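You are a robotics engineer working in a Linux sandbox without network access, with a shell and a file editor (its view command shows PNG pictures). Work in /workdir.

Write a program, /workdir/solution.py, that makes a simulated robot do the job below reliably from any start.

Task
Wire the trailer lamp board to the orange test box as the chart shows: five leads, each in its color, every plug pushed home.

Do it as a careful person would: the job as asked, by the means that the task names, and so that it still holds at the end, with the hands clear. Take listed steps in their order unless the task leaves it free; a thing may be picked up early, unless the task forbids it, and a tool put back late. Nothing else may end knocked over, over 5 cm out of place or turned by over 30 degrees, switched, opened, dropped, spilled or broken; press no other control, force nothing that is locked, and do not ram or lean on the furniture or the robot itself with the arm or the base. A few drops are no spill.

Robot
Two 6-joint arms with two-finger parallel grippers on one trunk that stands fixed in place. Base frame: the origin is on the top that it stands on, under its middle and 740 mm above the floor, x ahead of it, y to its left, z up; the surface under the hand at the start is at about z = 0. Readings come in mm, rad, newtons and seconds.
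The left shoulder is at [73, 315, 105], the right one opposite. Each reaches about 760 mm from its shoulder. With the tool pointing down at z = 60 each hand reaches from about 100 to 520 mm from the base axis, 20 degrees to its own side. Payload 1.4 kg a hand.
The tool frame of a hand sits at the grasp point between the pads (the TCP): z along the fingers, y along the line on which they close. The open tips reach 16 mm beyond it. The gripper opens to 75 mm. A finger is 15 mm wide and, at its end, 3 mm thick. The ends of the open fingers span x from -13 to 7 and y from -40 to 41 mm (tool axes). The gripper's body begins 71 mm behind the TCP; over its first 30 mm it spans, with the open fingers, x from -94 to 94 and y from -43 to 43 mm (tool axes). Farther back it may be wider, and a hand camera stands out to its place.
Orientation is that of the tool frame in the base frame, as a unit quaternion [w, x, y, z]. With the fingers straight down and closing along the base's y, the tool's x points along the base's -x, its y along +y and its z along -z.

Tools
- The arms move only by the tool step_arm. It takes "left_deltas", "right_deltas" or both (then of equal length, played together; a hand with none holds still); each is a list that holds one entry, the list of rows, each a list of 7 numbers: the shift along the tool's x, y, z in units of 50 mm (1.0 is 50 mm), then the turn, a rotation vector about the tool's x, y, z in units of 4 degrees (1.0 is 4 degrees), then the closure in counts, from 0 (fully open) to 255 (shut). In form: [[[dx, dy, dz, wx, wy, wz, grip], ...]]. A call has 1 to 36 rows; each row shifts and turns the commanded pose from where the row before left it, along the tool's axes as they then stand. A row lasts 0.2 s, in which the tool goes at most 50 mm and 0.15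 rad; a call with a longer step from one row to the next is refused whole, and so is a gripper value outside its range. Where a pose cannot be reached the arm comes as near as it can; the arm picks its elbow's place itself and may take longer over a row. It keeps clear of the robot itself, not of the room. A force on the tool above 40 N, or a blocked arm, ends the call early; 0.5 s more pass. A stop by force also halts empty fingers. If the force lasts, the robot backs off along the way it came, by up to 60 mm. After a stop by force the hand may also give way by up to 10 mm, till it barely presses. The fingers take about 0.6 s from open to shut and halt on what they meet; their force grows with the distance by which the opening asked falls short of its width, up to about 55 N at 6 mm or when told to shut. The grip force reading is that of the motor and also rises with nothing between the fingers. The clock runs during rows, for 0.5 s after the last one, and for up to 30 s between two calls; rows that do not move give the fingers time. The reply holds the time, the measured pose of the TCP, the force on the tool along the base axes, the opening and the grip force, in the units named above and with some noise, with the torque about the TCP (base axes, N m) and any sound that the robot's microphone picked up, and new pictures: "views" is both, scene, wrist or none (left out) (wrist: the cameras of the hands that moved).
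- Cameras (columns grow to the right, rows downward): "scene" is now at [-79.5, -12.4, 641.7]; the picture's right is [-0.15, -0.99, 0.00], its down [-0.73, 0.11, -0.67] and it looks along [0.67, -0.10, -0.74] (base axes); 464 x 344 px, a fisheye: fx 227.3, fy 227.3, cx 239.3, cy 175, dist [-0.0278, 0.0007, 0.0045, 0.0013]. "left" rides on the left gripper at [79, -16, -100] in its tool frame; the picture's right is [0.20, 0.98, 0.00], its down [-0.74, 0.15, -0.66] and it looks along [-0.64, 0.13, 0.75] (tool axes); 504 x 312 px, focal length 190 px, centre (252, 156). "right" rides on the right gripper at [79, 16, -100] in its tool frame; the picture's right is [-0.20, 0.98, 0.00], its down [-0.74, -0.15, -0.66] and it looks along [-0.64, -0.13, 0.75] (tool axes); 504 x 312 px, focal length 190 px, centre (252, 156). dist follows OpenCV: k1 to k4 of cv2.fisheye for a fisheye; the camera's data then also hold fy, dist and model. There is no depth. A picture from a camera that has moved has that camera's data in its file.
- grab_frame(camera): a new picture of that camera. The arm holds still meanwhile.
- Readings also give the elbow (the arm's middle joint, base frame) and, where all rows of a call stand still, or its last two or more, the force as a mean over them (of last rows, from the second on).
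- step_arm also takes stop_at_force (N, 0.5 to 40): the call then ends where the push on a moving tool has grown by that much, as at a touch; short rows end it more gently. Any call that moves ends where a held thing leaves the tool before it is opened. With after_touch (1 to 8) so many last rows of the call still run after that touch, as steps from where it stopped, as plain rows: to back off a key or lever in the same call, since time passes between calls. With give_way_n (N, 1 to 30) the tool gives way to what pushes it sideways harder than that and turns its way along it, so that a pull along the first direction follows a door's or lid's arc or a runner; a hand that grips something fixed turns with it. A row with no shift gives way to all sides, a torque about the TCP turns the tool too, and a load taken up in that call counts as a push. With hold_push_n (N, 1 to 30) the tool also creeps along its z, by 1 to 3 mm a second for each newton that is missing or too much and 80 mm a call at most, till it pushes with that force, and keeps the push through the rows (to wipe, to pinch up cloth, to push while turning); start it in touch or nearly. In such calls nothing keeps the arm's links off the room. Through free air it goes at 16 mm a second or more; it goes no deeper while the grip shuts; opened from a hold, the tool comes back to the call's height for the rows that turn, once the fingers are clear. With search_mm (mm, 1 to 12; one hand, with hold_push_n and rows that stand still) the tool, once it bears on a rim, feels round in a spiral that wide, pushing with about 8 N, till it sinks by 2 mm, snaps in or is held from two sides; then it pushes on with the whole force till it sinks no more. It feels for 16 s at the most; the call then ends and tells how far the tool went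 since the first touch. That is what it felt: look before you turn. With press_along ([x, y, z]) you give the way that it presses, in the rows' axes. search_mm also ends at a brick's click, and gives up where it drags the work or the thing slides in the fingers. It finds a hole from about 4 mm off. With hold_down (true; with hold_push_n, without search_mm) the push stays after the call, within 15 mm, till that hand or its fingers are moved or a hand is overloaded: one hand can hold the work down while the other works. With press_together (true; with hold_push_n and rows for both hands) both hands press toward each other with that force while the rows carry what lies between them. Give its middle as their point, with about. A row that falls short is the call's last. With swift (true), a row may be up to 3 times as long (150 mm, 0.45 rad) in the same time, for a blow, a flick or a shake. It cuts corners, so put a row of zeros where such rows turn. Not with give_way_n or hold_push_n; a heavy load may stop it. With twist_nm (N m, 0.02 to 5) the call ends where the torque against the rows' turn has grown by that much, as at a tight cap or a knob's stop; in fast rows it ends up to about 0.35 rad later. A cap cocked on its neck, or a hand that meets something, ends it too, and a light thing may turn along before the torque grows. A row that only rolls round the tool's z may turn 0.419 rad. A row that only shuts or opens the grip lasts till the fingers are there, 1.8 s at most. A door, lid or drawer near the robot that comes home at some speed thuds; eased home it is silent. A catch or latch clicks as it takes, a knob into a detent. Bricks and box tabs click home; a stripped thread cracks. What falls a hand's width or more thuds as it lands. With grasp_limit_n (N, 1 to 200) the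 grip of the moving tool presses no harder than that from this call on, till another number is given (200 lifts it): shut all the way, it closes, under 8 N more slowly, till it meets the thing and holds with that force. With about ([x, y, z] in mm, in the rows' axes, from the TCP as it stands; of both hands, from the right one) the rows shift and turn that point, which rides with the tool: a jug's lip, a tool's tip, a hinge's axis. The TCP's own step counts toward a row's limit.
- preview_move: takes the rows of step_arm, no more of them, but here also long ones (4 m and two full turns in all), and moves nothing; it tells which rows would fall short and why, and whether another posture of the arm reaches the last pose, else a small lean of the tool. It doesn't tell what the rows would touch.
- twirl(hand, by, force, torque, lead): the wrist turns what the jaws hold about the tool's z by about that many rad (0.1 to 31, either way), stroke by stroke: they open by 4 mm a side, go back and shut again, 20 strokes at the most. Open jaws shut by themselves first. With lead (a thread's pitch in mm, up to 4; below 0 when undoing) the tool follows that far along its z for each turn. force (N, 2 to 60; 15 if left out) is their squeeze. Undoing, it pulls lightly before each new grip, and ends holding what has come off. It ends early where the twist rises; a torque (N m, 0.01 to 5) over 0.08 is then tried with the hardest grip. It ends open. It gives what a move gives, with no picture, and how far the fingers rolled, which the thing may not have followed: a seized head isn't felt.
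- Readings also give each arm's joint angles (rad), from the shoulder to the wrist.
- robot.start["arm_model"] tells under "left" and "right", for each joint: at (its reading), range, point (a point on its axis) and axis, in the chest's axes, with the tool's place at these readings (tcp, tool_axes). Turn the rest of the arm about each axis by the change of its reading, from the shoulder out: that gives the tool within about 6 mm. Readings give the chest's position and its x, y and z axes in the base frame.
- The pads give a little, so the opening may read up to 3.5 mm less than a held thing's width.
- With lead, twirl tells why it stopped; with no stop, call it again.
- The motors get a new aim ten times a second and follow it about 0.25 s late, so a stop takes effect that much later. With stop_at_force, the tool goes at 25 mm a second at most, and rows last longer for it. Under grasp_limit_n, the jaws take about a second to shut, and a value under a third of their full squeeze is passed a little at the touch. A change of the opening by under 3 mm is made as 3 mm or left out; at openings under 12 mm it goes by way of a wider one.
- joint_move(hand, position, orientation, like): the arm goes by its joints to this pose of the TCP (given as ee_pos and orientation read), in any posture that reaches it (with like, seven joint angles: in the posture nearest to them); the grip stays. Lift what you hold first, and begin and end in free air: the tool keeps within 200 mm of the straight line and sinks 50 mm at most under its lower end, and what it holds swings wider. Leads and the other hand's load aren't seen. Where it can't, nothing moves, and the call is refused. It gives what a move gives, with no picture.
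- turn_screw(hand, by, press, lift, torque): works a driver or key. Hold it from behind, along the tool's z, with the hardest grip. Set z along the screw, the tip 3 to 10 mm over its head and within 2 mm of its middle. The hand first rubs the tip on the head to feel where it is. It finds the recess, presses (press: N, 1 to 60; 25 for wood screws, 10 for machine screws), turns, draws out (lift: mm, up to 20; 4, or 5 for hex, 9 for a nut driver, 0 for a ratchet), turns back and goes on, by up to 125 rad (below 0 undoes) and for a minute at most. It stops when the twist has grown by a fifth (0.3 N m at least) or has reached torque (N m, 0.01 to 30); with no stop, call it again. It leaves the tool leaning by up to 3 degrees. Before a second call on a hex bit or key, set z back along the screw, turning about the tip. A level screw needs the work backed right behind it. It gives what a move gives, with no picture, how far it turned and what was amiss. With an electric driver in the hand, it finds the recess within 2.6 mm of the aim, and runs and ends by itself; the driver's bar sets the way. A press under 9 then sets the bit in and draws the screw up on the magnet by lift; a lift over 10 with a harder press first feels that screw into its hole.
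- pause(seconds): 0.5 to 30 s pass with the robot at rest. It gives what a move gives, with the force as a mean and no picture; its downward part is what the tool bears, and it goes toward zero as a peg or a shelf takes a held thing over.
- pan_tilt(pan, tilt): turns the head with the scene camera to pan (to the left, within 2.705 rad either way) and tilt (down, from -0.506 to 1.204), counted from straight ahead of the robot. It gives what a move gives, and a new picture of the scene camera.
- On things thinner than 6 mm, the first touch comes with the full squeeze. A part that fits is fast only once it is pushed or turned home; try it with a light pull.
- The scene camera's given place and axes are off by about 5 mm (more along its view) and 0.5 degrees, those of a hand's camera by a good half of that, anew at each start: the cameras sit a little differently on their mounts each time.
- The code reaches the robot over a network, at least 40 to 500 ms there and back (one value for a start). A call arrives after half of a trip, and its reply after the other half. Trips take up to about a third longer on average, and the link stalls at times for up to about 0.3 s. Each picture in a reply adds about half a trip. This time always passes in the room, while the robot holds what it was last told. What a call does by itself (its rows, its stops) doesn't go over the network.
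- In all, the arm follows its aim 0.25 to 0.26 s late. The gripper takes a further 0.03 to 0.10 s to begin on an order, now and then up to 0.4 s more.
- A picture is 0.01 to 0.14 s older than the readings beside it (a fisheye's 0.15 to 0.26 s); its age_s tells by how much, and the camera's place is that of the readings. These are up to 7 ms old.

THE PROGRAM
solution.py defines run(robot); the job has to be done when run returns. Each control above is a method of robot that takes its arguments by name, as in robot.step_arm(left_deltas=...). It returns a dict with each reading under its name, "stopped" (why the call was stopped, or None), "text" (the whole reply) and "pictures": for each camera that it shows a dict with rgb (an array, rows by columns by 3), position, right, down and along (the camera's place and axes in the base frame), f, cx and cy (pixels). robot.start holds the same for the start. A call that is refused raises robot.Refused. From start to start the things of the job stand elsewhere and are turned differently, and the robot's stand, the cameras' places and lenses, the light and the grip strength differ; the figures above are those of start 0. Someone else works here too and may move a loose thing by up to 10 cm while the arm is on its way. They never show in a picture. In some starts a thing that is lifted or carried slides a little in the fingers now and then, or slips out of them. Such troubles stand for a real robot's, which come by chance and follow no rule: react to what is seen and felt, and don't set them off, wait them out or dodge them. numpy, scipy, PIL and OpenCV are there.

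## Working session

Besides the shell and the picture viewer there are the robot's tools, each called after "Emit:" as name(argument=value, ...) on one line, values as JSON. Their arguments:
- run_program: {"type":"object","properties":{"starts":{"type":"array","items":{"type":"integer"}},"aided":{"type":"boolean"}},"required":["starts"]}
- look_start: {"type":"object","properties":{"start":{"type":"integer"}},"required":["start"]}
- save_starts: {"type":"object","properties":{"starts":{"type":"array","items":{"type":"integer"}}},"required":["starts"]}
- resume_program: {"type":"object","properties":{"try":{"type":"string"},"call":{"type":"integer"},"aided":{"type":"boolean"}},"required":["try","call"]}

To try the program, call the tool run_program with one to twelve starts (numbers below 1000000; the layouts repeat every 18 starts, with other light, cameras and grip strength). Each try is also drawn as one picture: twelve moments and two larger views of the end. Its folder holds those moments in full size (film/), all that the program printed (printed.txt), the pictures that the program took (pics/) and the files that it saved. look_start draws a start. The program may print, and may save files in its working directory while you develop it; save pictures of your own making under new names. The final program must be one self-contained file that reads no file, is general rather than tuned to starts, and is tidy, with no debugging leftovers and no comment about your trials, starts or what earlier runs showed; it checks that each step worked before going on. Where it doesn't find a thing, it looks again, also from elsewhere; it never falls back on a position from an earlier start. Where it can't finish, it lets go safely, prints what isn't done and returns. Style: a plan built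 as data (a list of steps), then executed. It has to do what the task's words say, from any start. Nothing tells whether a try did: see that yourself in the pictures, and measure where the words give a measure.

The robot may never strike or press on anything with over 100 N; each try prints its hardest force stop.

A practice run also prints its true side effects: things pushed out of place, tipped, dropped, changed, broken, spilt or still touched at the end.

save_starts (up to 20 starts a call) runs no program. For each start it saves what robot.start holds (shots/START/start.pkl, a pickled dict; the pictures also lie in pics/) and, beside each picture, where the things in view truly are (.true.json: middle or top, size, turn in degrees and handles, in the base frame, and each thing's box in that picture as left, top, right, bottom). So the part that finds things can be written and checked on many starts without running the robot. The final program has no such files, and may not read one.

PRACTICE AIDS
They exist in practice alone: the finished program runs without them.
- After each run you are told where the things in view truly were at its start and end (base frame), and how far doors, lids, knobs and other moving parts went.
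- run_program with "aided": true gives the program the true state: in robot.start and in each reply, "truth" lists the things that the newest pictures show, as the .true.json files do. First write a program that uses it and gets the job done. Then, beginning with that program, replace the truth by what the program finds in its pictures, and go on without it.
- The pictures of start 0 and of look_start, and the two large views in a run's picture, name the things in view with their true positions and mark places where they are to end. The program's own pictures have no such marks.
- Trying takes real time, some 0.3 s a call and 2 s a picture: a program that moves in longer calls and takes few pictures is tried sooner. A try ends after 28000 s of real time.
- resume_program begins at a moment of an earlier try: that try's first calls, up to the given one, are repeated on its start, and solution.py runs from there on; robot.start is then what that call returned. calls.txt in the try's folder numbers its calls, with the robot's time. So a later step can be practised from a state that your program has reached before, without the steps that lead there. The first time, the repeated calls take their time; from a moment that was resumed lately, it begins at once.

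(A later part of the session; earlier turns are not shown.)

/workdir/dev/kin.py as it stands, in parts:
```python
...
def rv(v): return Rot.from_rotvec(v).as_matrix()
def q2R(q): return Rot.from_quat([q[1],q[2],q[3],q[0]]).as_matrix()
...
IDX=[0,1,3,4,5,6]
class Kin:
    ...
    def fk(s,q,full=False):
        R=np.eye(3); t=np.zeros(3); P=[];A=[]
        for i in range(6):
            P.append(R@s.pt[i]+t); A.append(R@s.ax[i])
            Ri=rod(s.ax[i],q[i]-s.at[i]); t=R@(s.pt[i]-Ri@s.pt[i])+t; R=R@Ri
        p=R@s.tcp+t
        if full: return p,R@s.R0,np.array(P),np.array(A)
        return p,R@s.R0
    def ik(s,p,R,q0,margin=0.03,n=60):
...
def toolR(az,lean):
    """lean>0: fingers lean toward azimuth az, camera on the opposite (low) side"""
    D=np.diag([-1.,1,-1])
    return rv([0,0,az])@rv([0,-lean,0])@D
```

View /workdir/pics/a.png

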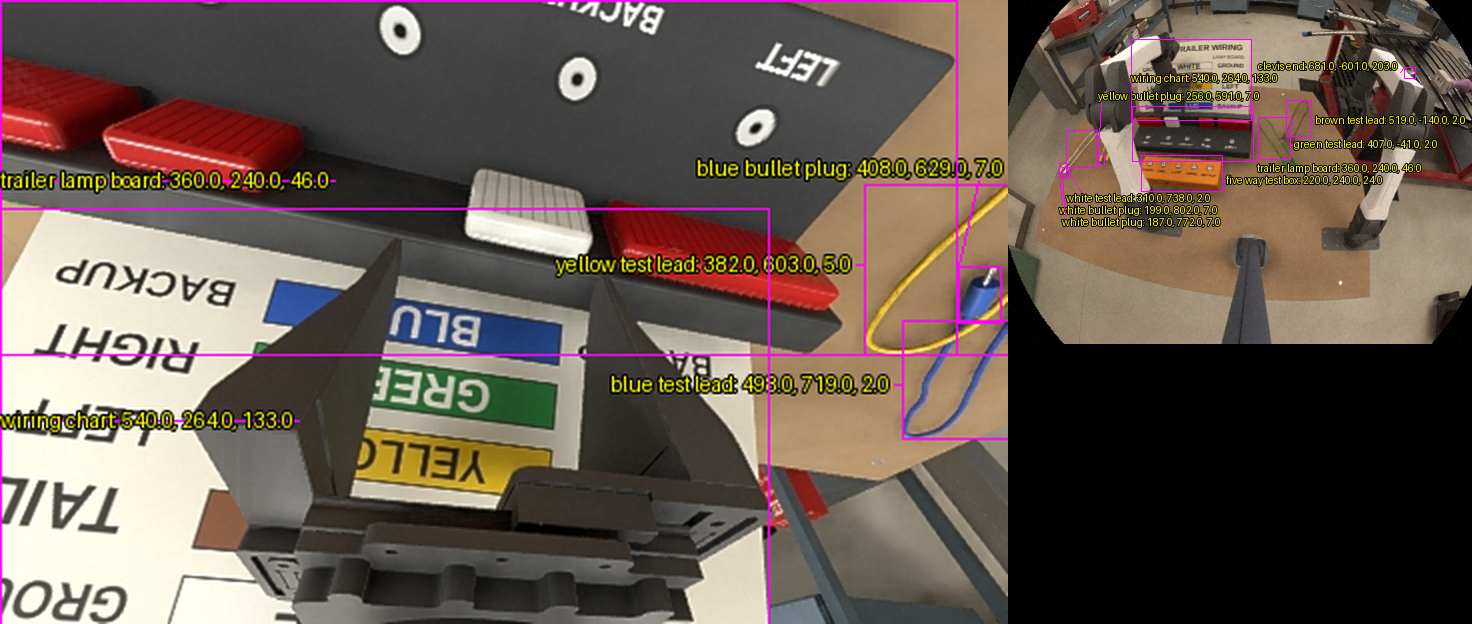

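```bash
cd /workdir; cat > dev/base.py <<'E'
import pickle,os,time
np.set_printoptions(precision=1,suppress=True,linewidth=200)
class Arm:
    def __init__(s,robot,side):
        s.r=robot; s.side=side; s.kin=Kin(robot.start,side); s.grip=0; s.note(robot.start); s.cp=s.p.copy(); s.cR=s.R.copy()
    def note(s,r):
        s.last=r
        s.p=np.array(r[s.side+'_ee_pos']); s.R=q2R(r[s.side+'_orientation']); s.q=np.array(r[s.side+'_joint angles'])[IDX]
        s.f=np.array(r[s.side+'_ft_force']); s.open=r[s.side+'_opening']
        LOG.append({k:v for k,v in r.items()})
        return r
    def rows(s,p,R,step=40,ang=0.12):
        w=Rot.from_matrix(s.cR.T@R).as_rotvec()
        n=int(max(1,np.ceil(np.linalg.norm(p-s.cp)/step),np.ceil(np.linalg.norm(w)/ang)))
        out=[]
        for i in range(n):
            Ri=s.cR@rv(w*i/n)
            out.append([*map(float,Ri.T@(p-s.cp)/n/50),*map(float,np.degrees(w/n)/4),int(s.grip)])
        return out
    def go(s,p,R=None,step=40,ang=0.12,tail=0,say=True,**k):
        p=np.array(p,float); R=s.cR if R is None else R
        rows=s.rows(p,R,step,ang)+[[0,0,0,0,0,0,int(s.grip)]]*tail
        for i in range(0,len(rows),36):
            r=s.note(s.r.step_arm(**{s.side+'_deltas':[rows[i:i+36]]},**k))
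        s.cp=p; s.cR=R
        if say: print(s.side,'t',r['time_s'],'cmd',p,'err',s.p-p,np.degrees(Rot.from_matrix(s.R@R.T).as_rotvec()),'F',s.f,'open',s.open,r['stopped'])
        return r
LOG=[]
def dump(): pickle.dump(LOG,open('log.pkl','wb'))
E
cat > dev/e1.py <<'E'
def run(robot):
    print(os.getcwd(),os.listdir('.'),os.path.exists('/workdir/dev'))
    try:
        L=Arm(robot,'left'); R=Arm(robot,'right')
        d=np.radians
        R.go([300,-300,200],toolR(0,0))
        for i in range(3): R.go(R.cp)
        for i in range(4): R.go(R.cp+[0,0,2])
        for i in range(4): R.go(R.cp+[2,0,0])
        for i in range(4): R.go(R.cp+[0,2,0])
        r=R.go([260,-330,60],toolR(d(-10),0),views='wrist'); print(r['text']); print(r.get('truth'))
        R.go([230,-325,25],toolR(d(18),0),views='wrist')
        R.go([300,-300,200],toolR(0,0))
        R.go([240,-20,150],toolR(d(20),0),views='wrist')
        R.go([360,-20,170],toolR(d(20),0),views='wrist')
        R.go([200,-60,200],toolR(d(0),0))
        L.go([250,400,200],toolR(0,0))
        L.go([200,200,220],toolR(d(-90),d(40)),views='both')
        R.grip=255
        R.go([200,-40,200],toolR(d(0),0),tail=3,views='wrist')
        L.go([200,100,220],toolR(d(-90),d(40)),views='wrist')
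        R.go([200,-40,200],toolR(d(90),0),views='wrist')
        L.go([200,130,220],toolR(d(-90),d(40)),views='wrist')
    finally: dump()
E
cat dev/kin.py dev/base.py dev/e1.py > solution.py
```

```text
(no output)
```

Emit:
run_program(starts=[0], aided=true)

```text
start 0: the program ran to its end; ended at 38 s after 28 calls; force stops 0; side effects: none; picture: runs/003_start0/film.png
truly, at the start (base frame, mm): white test lead middle [333.0, 497.0, 2.0]; white bullet plug middle [206.0, 479.0, 7.0], turned 106.0 degrees; white bullet plug middle [215.0, 448.0, 7.0], turned 106.0 degrees; brown test lead middle [335.0, -290.0, 6.0]; brown bullet plug middle [213.0, -320.0, 7.0], turned 109.0 degrees; brown bullet plug middle [223.0, -350.0, 7.0], turned 109.0 degrees; yellow test lead middle [420.0, 562.0, 2.0]; yellow bullet plug middle [293.0, 551.0, 7.0], turned 101.0 degrees; yellow bullet plug middle [299.0, 521.0, 7.0], turned 109.0 degrees; green test lead middle [486.0, -372.0, 2.0]; green bullet plug middle [382.0, -298.0, 7.0], turned 62.0 degrees; green bullet plug middle [367.0, -326.0, 6.0], turned 62.0 degrees; blue test lead middle [537.0, 323.0, 2.0]; trailer lamp board middle [368.0, 38.0, 46.0], turned -89.0 degrees; wiring chart middle [545.0, 32.0, 133.0], turned -90.0 degrees; five way test box middle [220.0, 40.0, 24.0], turned -90.0 degrees
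truly, at the end (base frame, mm): white test lead middle [333.0, 497.0, 2.0]; white bullet plug middle [215.0, 448.0, 7.0], turned 106.0 degrees; brown test lead middle [333.0, -289.0, 6.0]; brown bullet plug middle [211.0, -321.0, 7.0], turned 110.0 degrees; yellow test lead middle [420.0, 562.0, 2.0]; yellow bullet plug middle [293.0, 551.0, 7.0], turned 101.0 degrees; yellow bullet plug middle [299.0, 521.0, 7.0], turned 109.0 degrees; blue test lead middle [537.0, 323.0, 2.0]; blue bullet plug middle [416.0, 365.0, 7.0], turned 78.0 degrees; blue bullet plug middle [409.0, 333.0, 7.0], turned 78.0 degrees; five way test box middle [220.0, 40.0, 24.0], turned -90.0 degrees; trailer lamp board middle [368.0, 38.0, 46.0], turned -89.0 degrees; wiring chart middle [545.0, 32.0, 133.0], turned -90.0 degrees
'centre': [293.0, 551.0, 7.0], 'size': [13.0, 13.0, 52.0], 'yaw': 101.0, 'tilt': 90, 'foot_top_z': [0.0, 13.0]}, {'name': 'yellow bullet plug', 'centre': [299.0, 521.0, 7.0], 'size': [13.0, 13.0, 52.0], 'yaw': 109.0, 'tilt': 90, 'foot_top_z': [0.0, 13.0]}, {'name': 'green test lead', 'centre': [486.0, -372.0, 2.0], 'corners': [[388.0, -337.0, 6.0], [562.0, -426.0, 2.0], [571.0, -407.0, 2.0], [403.0, -309.0, 6.0]], 'top_z': 6.0}, {'name': 'green bullet plug', 'centre': [382.0, -298.0, 7.0], 'size': [13.0, 13.0, 52.0], 'yaw': 62.0, 'tilt': 90, 'foot_top_z': [0.0, 13.0]}, {'name': 'green bullet plug', 'centre': [367.0, -326.0, 6.0], 'size': [13.0, 13.0, 52.0], 'yaw': 62.0, 'tilt': 90, 'foot_top_z': [0.0, 13.0]}, {'name': 'blue test lead', 'centre': [537.0, 323.0, 2.0], 'corners': [[433.0, 328.0, 6.0], [625.0, 293.0, 2.0], [628.0, 315.0, 2.0], [439.0, 360.0, 6.0]], 'top_z': 6.0}, {'name': 'five way test box', 'centre': [220.0, 40.0, 24.0], 'size': [260.0, 80.0, 48.0], 'yaw':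 -90.0, 'tilt': 0, 'foot_top_z': [0.0, 48.0]}, {'name': 'trailer lamp board', 'centre': [368.0, 38.0, 46.0], 'size': [420.0, 115.0, 92.0], 'yaw': -89.0, 'tilt': 0, 'foot_top_z': [0.0, 92.0]}, {'name': 'wiring chart', 'centre': [545.0, 32.0, 133.0], 'size': [420.0, 193.0, 265.0], 'yaw': -90.0, 'tilt': 0, 'foot_top_z': [0.0, 265.0]}]
right t 18.9 cmd [ 230. -325.   25.] err [64.8  2.9 -8. ] [ 1.1 -8.6 -2.5] F [ 3.  -3.  23.3] open 74.9 None
right t 20.7 cmd [ 300. -300.  200.] err [ 36.9   2.3 -32.5] [ 0.7 -3.4  1.4] F [-2.5 -1.1 -1.8] open 75.0 None
right t 23.1 cmd [240. -20. 150.] err [ 24.   -0.5 -29.8] [0.7 0.1 1.1] F [-3.6 -4.2 -2.2] open 75.0 None
right t 24.5 cmd [360. -20. 170.] err [-31.5   2.3 -39. ] [ 1.2 -0.7 -0.4] F [-5.5 -5.2 -2.7] open 75.0 None
right t 26.3 cmd [200. -60. 200.] err [-31.5   0.9 -43.2] [ 0.8 -0.1  2.4] F [2.5 2.4 2.1] open 75.0 None
left t 27.9 cmd [250. 400. 200.] err [-10.3  31.2 -27.1] [-0.3  1.1 -0.7] F [ 0.7 -0.7 -2.1] open 75.0 None
left t 29.2 cmd [200. 200. 220.] err [ 33.5 200.9 -39.5] [26.7 26.1 73.7] F [2.1 2.4 2.1] open 75.0 None
right t 31.0 cmd [200. -40. 200.] err [-34.3  -3.9 -45. ] [0.5 0.1 0.5] F [-1.3 -2.3 -2. ] open 0.0 None
left t 32.5 cmd [200. 100. 220.] err [108.2 270.6 -92.1] [26.3 25.5 71.2] F [0.2 1.  1.3] open 75.0 None
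right t 36.2 cmd [200. -40. 200.] err [-32.1   0.1 -42.3] [ 0.9 -0.1 -1.7] F [ 0.2 -1.4  0.1] open 0.0 None
left t 37.4 cmd [200. 130. 220.] err [ 93.3 249.5 -79.3] [25.7 25.2 73. ] F [ 3.1 -0.1  2. ] open 75.0 None
```

```bash
cd /workdir; ls runs/003_start0 runs/003_start0/pics; cut -c1-260 runs/003_start0/printed.txt | head -42; head -5 runs/003_start0/calls.txt | cut -c1-300
```

```text
runs/003_start0:
calls.txt
film
film.png
log.pkl
pics
printed.txt
solution.py

runs/003_start0/pics:
000_left.json
000_left.png
000_right.json
000_right.png
000_scene.json
000_scene.png
019_right.json
019_right.png
021_right.json
021_right.png
023_right.json
023_right.png
025_right.json
025_right.png
028_left.json
028_left.png
028_scene.json
028_scene.png
029_right.json
029_right.png
030_left.json
030_left.png
031_right.json
031_right.png
033_left.json
033_left.png
/workdir/runs/003_start0 ['.link', 'solution.py', 'printed.txt', 'pics'] True
right t 1.2 cmd [ 300. -300.  200.] err [ 34.8   4.4 -26.4] [ 0.6 -0.3  0.7] F [4.2 0.3 2. ] open 75.0 None
right t 2.2 cmd [ 300. -300.  200.] err [ 34.    4.5 -27. ] [ 0.6 -0.2  0.7] F [3.2 1.1 2.3] open 75.0 None
right t 3.1 cmd [ 300. -300.  200.] err [ 34.    4.4 -27. ] [ 0.6 -0.1  0.7] F [2.1 1.9 2.1] open 75.0 None
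right t 4.1 cmd [ 300. -300.  200.] err [ 33.9   4.4 -27. ] [ 0.6 -0.1  0.7] F [ 3.4 -0.1  1.9] open 75.0 None
right t 5.0 cmd [ 300. -300.  202.] err [ 33.7   4.3 -29. ] [ 0.6 -0.1  0.7] F [2.  0.9 0.4] open 75.0 None
right t 5.9 cmd [ 300. -300.  204.] err [ 33.7   4.2 -31. ] [ 0.6 -0.1  0.7] F [4.1 0.  1.6] open 75.0 None
right t 6.9 cmd [ 300. -300.  206.] err [ 33.6   4.2 -33. ] [ 0.6 -0.1  0.7] F [4.5 0.6 1. ] open 75.0 None
right t 7.8 cmd [ 300. -300.  208.] err [ 32.9   4.2 -34.6] [0.6 0.1 0.7] F [ 2.3  0.2 -0.8] open 75.0 None
right t 8.7 cmd [ 302. -300.  208.] err [ 30.8   4.1 -34.7] [0.6 0.1 0.6] F [-0.5  1.  -1.3] open 75.0 None
right t 9.7 cmd [ 304. -300.  208.] err [ 29.    4.  -34.7] [0.6 0.1 0.6] F [-2.5  0.6 -1.9] open 75.0 None
right t 10.6 cmd [ 306. -300.  208.] err [ 27.    4.  -34.6] [0.6 0.1 0.6] F [-3.6  0.5 -2.7] open 75.0 None
right t 11.5 cmd [ 308. -300.  208.] err [ 25.1   4.  -34.6] [0.6 0.1 0.6] F [-4.   0.3 -2.8] open 75.0 None
right t 12.5 cmd [ 308. -298.  208.] err [ 25.3   2.7 -34.4] [0.6 0.  0.7] F [-4.6 -0.6 -3.5] open 75.0 None
right t 13.4 cmd [ 308. -296.  208.] err [ 25.4   1.6 -34.3] [0.6 0.  0.5] F [-2.7 -0.7 -3. ] open 75.0 None
right t 14.3 cmd [ 308. -294.  208.] err [ 26.1   1.  -33.4] [ 0.6 -0.2  0.3] F [-3.3 -0.5 -2.7] open 75.0 None
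right t 15.2 cmd [ 308. -292.  208.] err [ 26.1   0.7 -33.3] [ 0.6 -0.2  0.3] F [-2.7 -1.6 -2.8] open 75.0 None
right t 17.0 cmd [ 260. -330.   60.] err [ 22.2   6.  -32.9] [0.7 1.7 1.2] F [1.5 0.1 0.1] open 75.0 None
time_s: 17.0
left_ee_pos: [202.8, 518.3, 113.3]
left_orientation: [-0.008, -0.008, 1.0, -0.002]
left_ft_force: [0.2, -0.8, 0.5]
left_ft_torque: [0.02, 0.02, 0.01]
left_opening: 75.0
left_gripper_force: 0.1
left_joint angles: [-0.859, 0.073, 0.0, 1.799, 1.283, 1.581, -0.843]
left_elbow: [86.0, 329.8, 368.0]
right_ee_pos: [282.2, -324.0, 27.1]
right_orientation: [-0.015, 0.077, 0.997, 0.005]
right_ft_force: [1.5, 0.1, 0.1]
right_ft_torque: [0.02, 0.05, 0.03]
right_opening: 75.0
right_gripper_force: 0.1
right_joint angles: [-0.12, 0.091, 0.0, 2.136, 0.944, 1.564, 0.033]
right_elbow: [102.9, -304.9, 368.0]
right joints allow a turn about the tool's z of: [2.094, -2.269]
chest position: [-0.1, 0.0, 104.9]
chest axes: [[1.0, 0.0, 0.0], [0.0, 1.0, 0.0], [0.0, 0.0, 1.0]]
head pan, tilt: [-0.152, 0.831]
[{'name': 'white test lead', 'centre': [333.0, 497.0, 2.0], 'corners': [[229.0, 486.0, 6.0], [238.0, 455.0, 6.0], [425.0, 510.0, 2.0], [418.0, 530.0, 2.0]], 'top_z': 6.0}, {'name': 'white bullet plug', 'centre': [206.0, 479.0, 7.0], 'size': [13.0, 13.0, 52.0],
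right t 18.9 cmd [ 230. -325.   25.] err [64.8  2.9 -8. ] [ 1.1 -8.6 -2.5] F [ 3.  -3.  23.3] open 74.9 None
right t 20.7 cmd [ 300. -300.  200.] err [ 36.9   2.3 -32.5] [ 0.7 -3.4  1.4] F [-2.5 -1.1 -1.8] open 75.0 None
1 1.2 s step_arm
2 2.2 s step_arm
3 3.1 s step_arm
4 4.1 s step_arm
5 5.0 s step_arm
```

```bash
cd /workdir; cat runs/003_start0/calls.txt | tr '\n' ';'; echo; python3 -c "
import pickle
L=pickle.load(open('runs/003_start0/log.pkl','rb'))
std=('left_','right_','chest','head pan')
for i,r in enumerate(L):
    if i in (2,3,18,19,20,21,22,23,24,25,26,27,28,29): print(i,[l for l in r['text'].split('\n') if not l.startswith(std)], r['left_ee_pos'],r['right_ee_pos'],r['right_joint angles'] if i<25 else r['left_joint angles'])
print(L[2].keys())
"; cat runs/003_start0/.link
```

```text
1 1.2 s step_arm;2 2.2 s step_arm;3 3.1 s step_arm;4 4.1 s step_arm;5 5.0 s step_arm;6 5.9 s step_arm;7 6.9 s step_arm;8 7.8 s step_arm;9 8.7 s step_arm;10 9.7 s step_arm;11 10.6 s step_arm;12 11.5 s step_arm;13 12.5 s step_arm;14 13.4 s step_arm;15 14.3 s step_arm;16 15.2 s step_arm;17 17.0 s step_arm;18 18.9 s step_arm;19 20.7 s step_arm;20 23.1 s step_arm;21 24.5 s step_arm;22 26.3 s step_arm;23 27.9 s step_arm;24 29.2 s step_arm;25 31.0 s step_arm;26 32.5 s step_arm;27 36.2 s step_arm;28 37.4 s step_arm;
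2 ['time_s: 1.2', 'right hand out of reach, approached as far as the arm can: row 3 (row 3: joint 4 at its end (1 is at the shoulder); short by 9.0 mm and 0.0 rad)', "right joints allow a turn about the tool's z of: [2.094, -2.094]"] [202.8, 518.3, 113.3] [334.8, -295.6, 173.6] [0.01, 0.19, 0.0, 1.421, 1.524, 1.56, -0.002]
3 ['time_s: 2.2', "right joints allow a turn about the tool's z of: [2.094, -2.094]"] [202.8, 518.3, 113.3] [334.0, -295.5, 173.0] [0.01, 0.19, 0.0, 1.424, 1.525, 1.56, -0.003]
18 ['time_s: 17.0', "right joints allow a turn about the tool's z of: [2.094, -2.269]"] [202.8, 518.3, 113.3] [282.2, -324.0, 27.1] [-0.12, 0.091, 0.0, 2.136, 0.944, 1.564, 0.033]
19 ['time_s: 18.9', "right joints allow a turn about the tool's z of: [2.618, -1.745]"] [202.8, 518.3, 113.3] [294.8, -322.1, 17.0] [-0.051, -0.026, 0.0, 2.279, 0.738, 1.546, -0.319]
20 ['time_s: 20.7', "right joints allow a turn about the tool's z of: [2.094, -2.094]"] [202.8, 518.3, 113.3] [336.9, -297.7, 167.5] [0.003, 0.143, 0.0, 1.492, 1.443, 1.557, -0.019]
21 ['time_s: 23.1', "right joints allow a turn about the tool's z of: [1.571, -2.618]"] [202.7, 518.3, 113.3] [264.0, -20.5, 120.2] [0.874, 0.429, 0.0, 1.319, 1.384, 1.562, 0.506]
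22 ['time_s: 24.5', 'right hand out of reach, approached as far as the arm can: row 3 (row 3: joint 4 at its end (1 is at the shoulder); short by 28.0 mm and 0.0 rad)', "right joints allow a turn about the tool's z of: [1.571, -2.618]"] [202.8, 518.3, 113.3] [328.5, -17.7, 131.0] [0.761, 0.639, 0.0, 0.951, 1.527, 1.566, 0.419]
23 ['time_s: 26.3', "right joints allow a turn about the tool's z of: [1.047, -3.316]"] [202.8, 518.2, 113.3] [168.5, -59.1, 156.8] [1.007, 0.049, 0.0, 1.649, 1.431, 1.564, 0.965]
24 ['time_s: 27.9', 'left hand out of reach, approached as far as the arm can: row 4 (row 4: joint 4 at its end (1 is at the shoulder); short by 37.0 mm and 0.0 rad)', "left joints allow a turn about the tool's z of: [0.698, -1.92]"] [239.7, 431.2, 172.9] [167.7, -58.8, 155.7] [1.007, 0.049, 0.0, 1.655, 1.431, 1.566, 0.998]
25 ['time_s: 29.2', 'left hand out of reach, approached as far as the arm can: row 3 (row 3: joint 4 at its end (1 is at the shoulder); short by 7.0 mm and 0.052 rad)', "left joints allow a turn about the tool's z of: [0.349, -1.92]"] [233.5, 400.9, 180.5] [167.7, -58.8, 155.6] [-0.478, -0.15, 0.0, 1.73, 1.527, 1.461, -0.695]
26 ['time_s: 31.0', "right joints allow a turn about the tool's z of: [0.873, -3.316]"] [233.5, 400.1, 180.0] [165.7, -43.9, 155.0] [-0.476, -0.152, 0.0, 1.733, 1.527, 1.457, -0.702]
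27 ['time_s: 32.5', "left joints allow a turn about the tool's z of: [1.571, -2.793]"] [308.2, 370.6, 127.9] [165.7, -43.8, 155.0] [-0.267, 0.042, 0.0, 1.759, 1.288, 1.456, -0.525]
28 ['time_s: 36.2', "right joints allow a turn about the tool's z of: [2.443, -1.745]"] [310.3, 370.7, 127.7] [167.9, -39.9, 157.7] [-0.265, 0.042, 0.0, 1.759, 1.278, 1.456, -0.513]
29 ['time_s: 37.4', "left joints allow a turn about the tool's z of: [1.571, -2.793]"] [293.3, 379.5, 140.7] [168.8, -39.9, 157.6] [-0.312, -0.016, 0.0, 1.765, 1.325, 1.456, -0.543]
dict_keys(['stopped', 'text', 'time_s', 'left_ee_pos', 'left_orientation', 'left_ft_force', 'left_ft_torque', 'left_opening', 'left_gripper_force', 'left_joint angles', 'left_elbow', 'right_ee_pos', 'right_orientation', 'right_ft_force', 'right_ft_torque', 'right_opening', 'right_gripper_force', 'right_joint angles', 'right_elbow', 'right hand out of reach, approached as far as the arm can', "right joints allow a turn about the tool's z of", 'chest position', 'chest axes', 'head pan, tilt', 'truth', 'pictures'])cat: runs/003_start0/.link: No such file or directory
```

```bash
cd /workdir; cat > dev/mont.py <<'E'
import sys
from PIL import Image,ImageDraw
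def mont(files,out='/workdir/pics/a.png',cols=3,scale=1.0,crop=None,labels=None):
    ims=[]
    for i,f in enumerate(files):
        im=Image.open(f).convert('RGB') if isinstance(f,str) else Image.fromarray(f)
        if crop: im=im.crop(crop)
        im=im.resize((int(im.width*scale),int(im.height*scale)),Image.LANCZOS)
        t=labels[i] if labels else (f.split('/')[-1][:-4] if isinstance(f,str) else '')
        ImageDraw.Draw(im).text((2,2),t,fill=(0,255,255))
        ims.append(im)
    w=max(i.width for i in ims);h=max(i.height for i in ims); cols=min(cols,len(ims))
    W=Image.new('RGB',(w*cols,h*((len(ims)+cols-1)//cols)))
    for i,im in enumerate(ims): W.paste(im,((i%cols)*w,(i//cols)*h))
    W.save(out)
if __name__=='__main__':
    mont(sys.argv[3:],cols=int(sys.argv[1]),scale=float(sys.argv[2]))
E
cd runs/003_start0/pics; python3 ../../../dev/mont.py 2 1.5 019_right.png 021_right.png 023_right.png 025_right.png 029_right.png 031_right.png
```

```text
(no output)
```

View /workdir/pics/a.png

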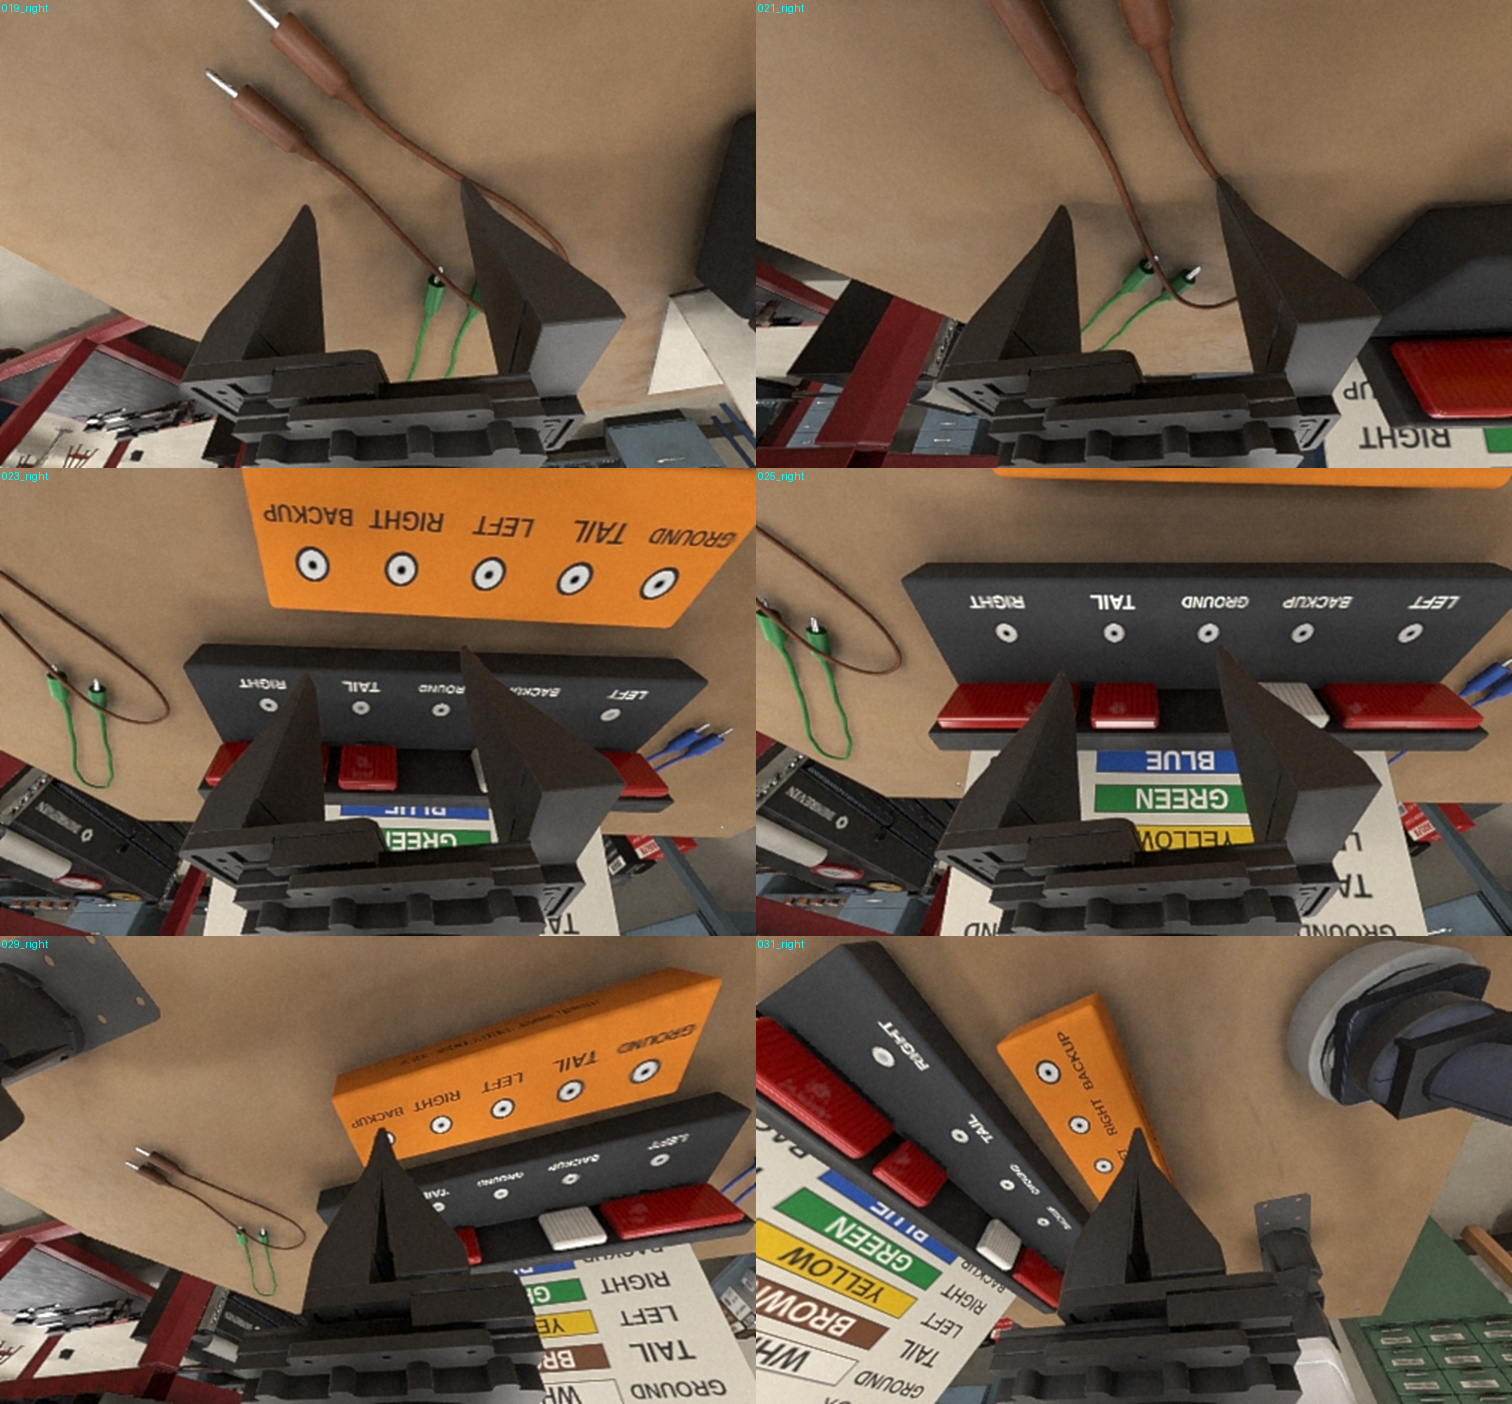

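```bash
cd /workdir; cat > dev/base.py <<'E'
import pickle,os,time
np.set_printoptions(precision=1,suppress=True,linewidth=200)
d=np.radians
class Arm:
    def __init__(s,robot,side):
        s.r=robot; s.side=side; s.kin=Kin(robot.start,side); s.grip=0; s.note(robot.start); s.sync()
    def sync(s): s.cp=s.p.copy(); s.cR=s.R.copy(); s.cq=s.q.copy()
    def note(s,r):
        s.last=r
        s.p=np.array(r[s.side+'_ee_pos']); s.R=q2R(r[s.side+'_orientation']); s.q=np.array(r[s.side+'_joint angles'])[IDX]
        s.f=np.array(r[s.side+'_ft_force']); s.open=r[s.side+'_opening']
        LOG.append({k:v for k,v in r.items()})
        return r
    def solve(s,p,R):
        best=None
        az=np.arctan2(*(p-s.kin.base)[1::-1])*s.kin.ax[0][2]
        for q0 in [s.cq,[az,0.4,1.5,1.0,1.57,0],[az,0.4,1.5,1.0,1.57,1.5],[az,0.4,1.5,1.0,1.57,-1.5]]:
            q,e=s.kin.ik(p,R,q0)
            if best is None or e<best[1]: best=(q,e)
            if e<0.5: break
        return best
    def path(s,p,R,step,ang,joint):
        if joint:
            q,e=s.solve(p,R)
            if e>1: print('IK miss',p,e,np.round(q,2).tolist())
            for n in range(1,200):
                P=[s.kin.fk(s.cq+(q-s.cq)*i/n) for i in range(n+1)]
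                if all(np.linalg.norm(a[0]-b[0])<step and Rot.from_matrix(a[1].T@b[1]).magnitude()<ang for a,b in zip(P,P[1:])): break
            return P[1:],q
        w=Rot.from_matrix(s.cR.T@R).as_rotvec()
        n=int(max(1,np.ceil(np.linalg.norm(p-s.cp)/step),np.ceil(np.linalg.norm(w)/ang)))
        P=[(s.cp+(p-s.cp)*i/n,s.cR@rv(w*i/n)) for i in range(1,n+1)]
        q=s.cq
        for a in P:
            q,e=s.kin.ik(*a,q)
            if e>1: print('line miss',a[0],e,np.round(q,2).tolist())
        return P,q
    def go(s,p,R=None,step=40,ang=0.12,tail=0,say=True,joint=False,**k):
        p=np.array(p,float); R=s.cR if R is None else R
        P,q=s.path(p,R,step,ang,joint)
        rows=[]; a=(s.cp,s.cR)
        for b in P:
            rows.append([*map(float,a[1].T@(b[0]-a[0])/50),*map(float,np.degrees(Rot.from_matrix(a[1].T@b[1]).as_rotvec())/4),int(s.grip)]); a=b
        rows+=[[0,0,0,0,0,0,int(s.grip)]]*tail
        for i in range(0,len(rows),36):
            r=s.note(s.r.step_arm(**{s.side+'_deltas':[rows[i:i+36]]},**k))
        s.cp,s.cR=a; s.cq=q
        extra=[l for l in r['text'].split('\n')[1:] if not l.startswith(('left_','right_','chest','head pan')) and 'joints allow' not in l]
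        if say: print(s.side,'t',r['time_s'],'cmd',s.cp,'err',s.p-s.cp,np.degrees(Rot.from_matrix(s.R@s.cR.T).as_rotvec()),'F',s.f,'open',s.open,r['stopped'],extra)
        return r
    def look(s):
        r=s.r.grab_frame(camera=s.side); LOG.append(dict(r)); return r
    def shut(s,g,**k):
        s.grip=g; return s.go(s.cp,**k)
LOG=[]
def dump(): pickle.dump(LOG,open('log.pkl','wb'))
E
cat > dev/e2.py <<'E'
def run(robot):
    try:
        L=Arm(robot,'left'); R=Arm(robot,'right')
        R.go([250,-200,140],toolR(d(30),d(10)),joint=True)
        R.go([170,-60,150],toolR(d(90),d(0)),joint=True)
        L.go([260,330,200],toolR(d(0),d(30)),joint=True)
        L.go([230,130,230],toolR(d(-60),d(45)),joint=True)
        L.go([170,70,270],toolR(d(-90),d(55)),joint=True,views='both')
        R.go([170,-60,150],toolR(d(0),d(0)),joint=True)
        print(L.look().keys())
        R.shut(255)
        L.look()
        R.go([170,-60,150],toolR(d(90),d(0)),joint=True)
        L.look()
        R.go([170,-60,150],toolR(d(150),d(0)),joint=True)
        L.look()
        for g in [200,170,128,210,0]:
            R.shut(g,views='wrist')
    finally: dump()
E
cat dev/kin.py dev/base.py dev/e2.py > solution.py
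```

```text
(no output)
```

Emit:
run_program(starts=[0])

```text
start 0: the program ran to its end; ended at 30 s after 18 calls; force stops 0; side effects: none; picture: runs/004_start0/film.png
truly, at the start (base frame, mm): white test lead middle [333.0, 497.0, 2.0]; white bullet plug middle [206.0, 479.0, 7.0], turned 106.0 degrees; white bullet plug middle [215.0, 448.0, 7.0], turned 106.0 degrees; brown test lead middle [335.0, -290.0, 6.0]; brown bullet plug middle [213.0, -320.0, 7.0], turned 109.0 degrees; brown bullet plug middle [223.0, -350.0, 7.0], turned 109.0 degrees; yellow test lead middle [420.0, 562.0, 2.0]; yellow bullet plug middle [293.0, 551.0, 7.0], turned 101.0 degrees; yellow bullet plug middle [299.0, 521.0, 7.0], turned 109.0 degrees; green test lead middle [486.0, -372.0, 2.0]; green bullet plug middle [382.0, -298.0, 7.0], turned 62.0 degrees; green bullet plug middle [367.0, -326.0, 6.0], turned 62.0 degrees; blue test lead middle [537.0, 323.0, 2.0]; trailer lamp board middle [368.0, 38.0, 46.0], turned -89.0 degrees; wiring chart middle [545.0, 32.0, 133.0], turned -90.0 degrees; five way test box middle [220.0, 40.0, 24.0], turned -90.0 degrees
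truly, at the end (base frame, mm): white test lead middle [333.0, 497.0, 2.0]; white bullet plug middle [206.0, 479.0, 7.0], turned 106.0 degrees; white bullet plug middle [215.0, 448.0, 7.0], turned 106.0 degrees; brown test lead middle [335.0, -290.0, 6.0]; brown bullet plug middle [213.0, -320.0, 7.0], turned 109.0 degrees; brown bullet plug middle [223.0, -350.0, 7.0], turned 109.0 degrees; yellow test lead middle [420.0, 562.0, 2.0]; yellow bullet plug middle [293.0, 551.0, 7.0], turned 101.0 degrees; yellow bullet plug middle [299.0, 521.0, 7.0], turned 109.0 degrees; green test lead middle [486.0, -372.0, 2.0]; green bullet plug middle [382.0, -298.0, 7.0], turned 62.0 degrees; green bullet plug middle [367.0, -326.0, 6.0], turned 62.0 degrees; blue bullet plug middle [416.0, 365.0, 7.0], turned 78.0 degrees; blue bullet plug middle [409.0, 333.0, 7.0], turned 78.0 degrees; five way test box middle [220.0, 40.0, 24.0], turned -90.0 degrees; trailer lamp board middle [368.0, 38.0, 46.0], turned -89.0 degrees
right t 1.9 cmd [ 250. -200.  140.] err [-3.1 -0.8  0.2] [ 0.2  1.5 -0.6] F [2.6 0.  1.7] open 75.0 None []
right t 4.5 cmd [170. -60. 150.] err [-1.7 -1.1 -0.5] [ 0.5  0.5 -1. ] F [-1.6 -4.9 -2.6] open 75.0 None []
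left t 6.5 cmd [260. 330. 200.] err [-4.3  3.3  1.8] [ 1.   0.3 -0.7] F [0.9 1.2 2.8] open 75.0 None []
left t 9.3 cmd [230. 130. 230.] err [ 4.4  7.2 -2.7] [1.2 1.1 2.5] F [1.2 0.  1.6] open 75.0 None ['left hand out of reach, approached as far as the arm can: row 10 (row 10: the arm would meet the other arm; short by 4.0 mm and 0.017 rad)']
left t 10.2 cmd [170.  70. 270.] err [ 64.   65.7 -42. ] [10.9  3.5 31.8] F [ 1.5 -0.2  1.9] open 75.0 None ['left hand out of reach, approached as far as the arm can: row 1 (row 1: the arm would meet the other arm; short by 18.0 mm and 0.105 rad)']
right t 14.0 cmd [170. -60. 150.] err [-1.1  2.8 -0.7] [-0.   0.7  2.2] F [1.9 3.5 2.1] open 75.0 None []
dict_keys(['stopped', 'text', 'taken', 'pictures'])
right t 15.6 cmd [170. -60. 150.] err [-0.8  3.3 -1.1] [-0.1  0.8  0.6] F [1.2 3.2 1.5] open 0.0 None []
right t 19.5 cmd [170. -60. 150.] err [-1.9 -3.8 -0.6] [ 0.1  0.7 -2.3] F [-1.1 -4.4 -3.1] open 0.0 None []
right t 22.4 cmd [170. -60. 150.] err [-0.2  0.9 -0.8] [-0.2  0.8 -2. ] F [1.4 2.8 1.4] open 0.0 None []
right t 23.8 cmd [170. -60. 150.] err [ 0.1  1.6 -0.9] [-0.2  0.8 -0.7] F [1.3 2.  0.8] open 16.0 None []
right t 25.1 cmd [170. -60. 150.] err [ 0.   1.  -1.5] [-0.3  0.8 -0.5] F [2.5 3.2 2.2] open 25.1 None []
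right t 26.4 cmd [170. -60. 150.] err [ 0.   0.9 -1.5] [-0.3  0.8 -0.5] F [1.  2.9 2.1] open 37.0 None []
right t 27.6 cmd [170. -60. 150.] err [-0.1  0.8 -1.5] [-0.3  0.8 -0.5] F [1.1 2.2 0.8] open 12.9 None []
right t 29.1 cmd [170. -60. 150.] err [-0.1  0.8 -1.6] [-0.3  0.8 -0.5] F [0.9 1.9 0.8] open 75.0 None []
```

```bash
cd /workdir/runs/004_start0/pics; ls *.png | tr '\n' ' '; python3 ../../../dev/mont.py 3 1 $(ls *_left.png | tail -5) $(ls *_scene.png | tail -1)
```

```text
000_left.png 000_right.png 000_scene.png 006_left.png 006_scene.png 008_left.png 011_left.png 013_left.png 016_left.png 017_right.png 018_right.png 019_right.png 020_right.png 022_right.png 
```

View /workdir/pics/a.png

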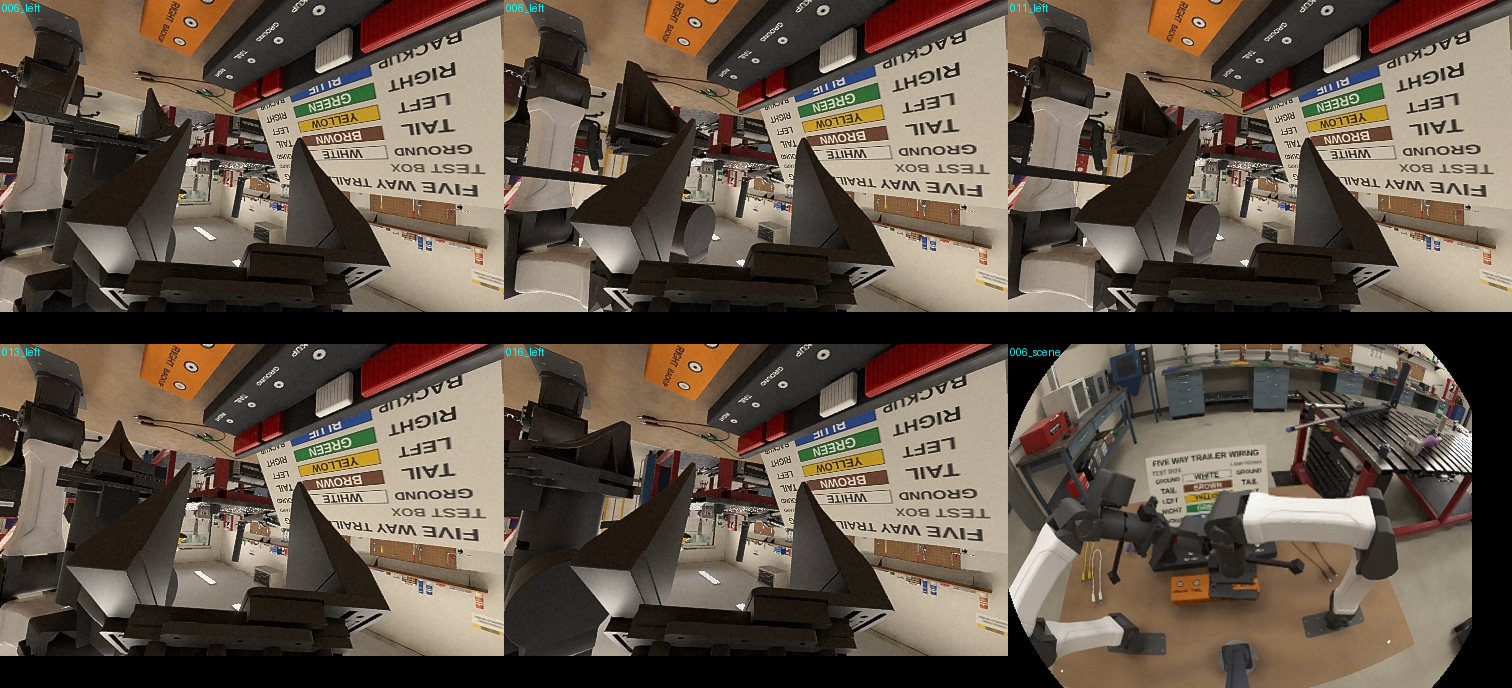

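View /workdir/runs/004_start0/film.png

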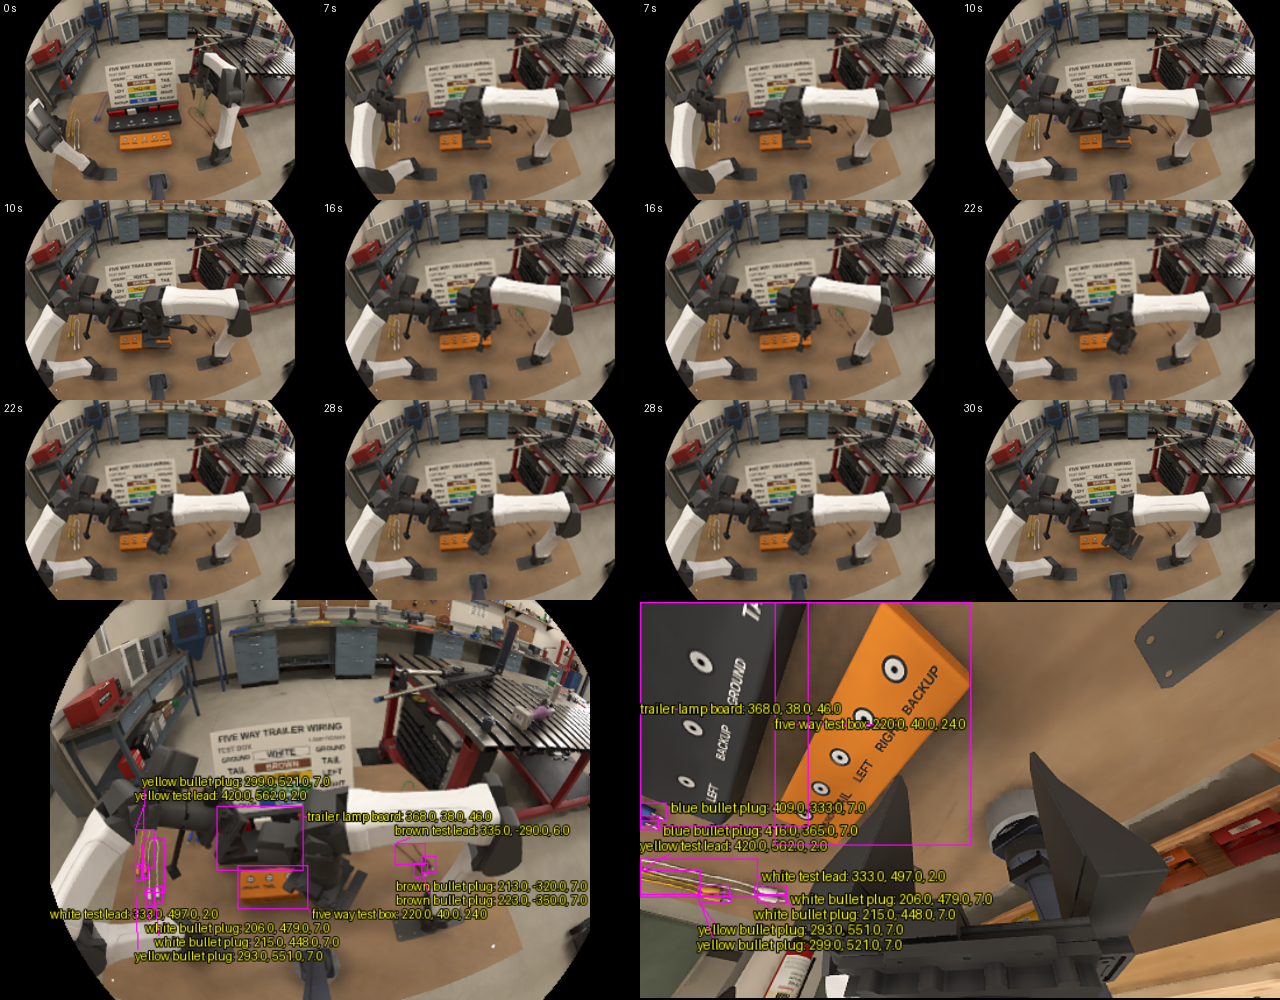

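```bash
cd /workdir/runs/004_start0; ls film; python3 -c "
from PIL import Image; import glob
print([Image.open(f).size for f in sorted(glob.glob('film/*.*g'))], Image.open('film.png').size)"
```

```text
00_0s.png
01_7s.png
02_7s.png
03_10s.png
04_10s.png
05_16s.png
06_16s.png
07_22s.png
08_22s.png
09_28s.png
10_28s.png
11_30s.png
[(640, 400), (640, 400), (640, 400), (640, 400), (640, 400), (640, 400), (640, 400), (640, 400), (640, 400), (640, 400), (640, 400), (640, 400)] (1280, 1000)
```

```bash
cd /workdir; cat > dev/e3.py <<'E'
def run(robot):
    try:
        L=Arm(robot,'left'); R=Arm(robot,'right')
        R.go([250,-200,140],toolR(d(30),d(10)),joint=True)
        R.go([130,-90,110],toolR(d(0),d(0)),joint=True)
        R.shut(210)
        L.go([260,330,200],toolR(d(0),d(30)),joint=True)
        L.go([130,80,200],toolR(d(-90),d(45)),joint=True,views='both')
        L.go([130,50,190],toolR(d(-90),d(55)),joint=True,views='wrist')
        R.go([130,-90,110],toolR(d(90),d(0)),joint=True)
        L.look()
        R.go([130,-90,110],toolR(d(180),d(0)),joint=True)
        L.look()
    finally: dump()
E
cat dev/kin.py dev/base.py dev/e3.py > solution.py
```

```text
(no output)
```

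Emit:
run_program(starts=[4])

```text
start 4: the program ran to its end; ended at 19 s after 10 calls; force stops 0; side effects: none; picture: runs/005_start4/film.png
truly, at the start (base frame, mm): white test lead middle [383.0, 563.0, 5.0]; white bullet plug middle [257.0, 571.0, 7.0], turned 99.0 degrees; white bullet plug middle [262.0, 539.0, 7.0], turned 99.0 degrees; brown test lead middle [433.0, -321.0, 2.0]; brown bullet plug middle [320.0, -262.0, 7.0], turned 70.0 degrees; brown bullet plug middle [309.0, -292.0, 6.0], turned 70.0 degrees; yellow test lead middle [496.0, 588.0, 2.0]; yellow bullet plug middle [368.0, 583.0, 7.0], turned 100.0 degrees; green test lead middle [558.0, -238.0, 2.0]; green bullet plug middle [430.0, -231.0, 7.0], turned 94.0 degrees; green bullet plug middle [433.0, -263.0, 7.0], turned 94.0 degrees; blue bullet plug middle [471.0, 383.0, 7.0], turned 114.0 degrees; wiring chart middle [581.0, 54.0, 133.0], turned -90.0 degrees; trailer lamp board middle [410.0, 90.0, 46.0], turned -90.0 degrees; five way test box middle [270.0, 90.0, 24.0], turned -90.0 degrees
truly, at the end (base frame, mm): brown test lead middle [433.0, -321.0, 2.0]; brown bullet plug middle [320.0, -262.0, 7.0], turned 70.0 degrees; brown bullet plug middle [309.0, -292.0, 6.0], turned 70.0 degrees; yellow test lead middle [496.0, 588.0, 2.0]; green test lead middle [558.0, -238.0, 2.0]; green bullet plug middle [430.0, -231.0, 7.0], turned 94.0 degrees; green bullet plug middle [433.0, -263.0, 7.0], turned 94.0 degrees; five way test box middle [270.0, 90.0, 24.0], turned -90.0 degrees; trailer lamp board middle [410.0, 90.0, 46.0], turned -90.0 degrees
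right t 1.8 cmd [ 250. -200.  140.] err [-2.9 -0.8 -0.7] [-0.   1.5 -0.8] F [2.2 0.1 3. ] open 75.0 None []
right t 3.4 cmd [130. -90. 110.] err [1.4 2.1 2.9] [ 1.9 -0.1  3.1] F [ 0.6 -0.4  1.4] open 75.0 None []
right t 4.5 cmd [130. -90. 110.] err [1.5 3.5 2.2] [ 1.7 -0.2  0.6] F [ 1.  -0.7  2.5] open 13.2 None []
left t 7.1 cmd [260. 330. 200.] err [-4.   3.6  3.5] [ 1.1  0.5 -1. ] F [0.3 1.2 3.5] open 75.0 None []
left t 10.5 cmd [130.  80. 200.] err [ 1.4  3.9 -0.5] [0.9 0.7 1.5] F [ 1.9 -1.6  2. ] open 75.0 None []
left t 11.6 cmd [130.  50. 190.] err [ 0.5  7.4 -4.5] [2.6 0.  0.3] F [ 2.3 -0.7  2. ] open 75.0 None []
right t 15.1 cmd [130. -90. 110.] err [-3.8 -7.6 -1.1] [-0.1  0.4 -8.5] F [ 0.5 -4.3 -1.9] open 13.2 None ['right hand out of reach, approached as far as the arm can: row 14 (row 14: the arm would meet the other arm; short by 3.0 mm and 0.105 rad)']
right t 18.6 cmd [130. -90. 110.] err [-2.4  0.8  1.8] [ 0.3  0.5 -9.5] F [0.9 2.9 1.3] open 13.2 None []
```

```bash
cd /workdir/runs/005*/pics; ls *.png | tr '\n' ' '; python3 ../../../dev/mont.py 2 1.5 $(ls *_left.png | tail -4)
```

```text
000_left.png 000_right.png 000_scene.png 006_left.png 006_scene.png 007_left.png 009_left.png 012_left.png 
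```

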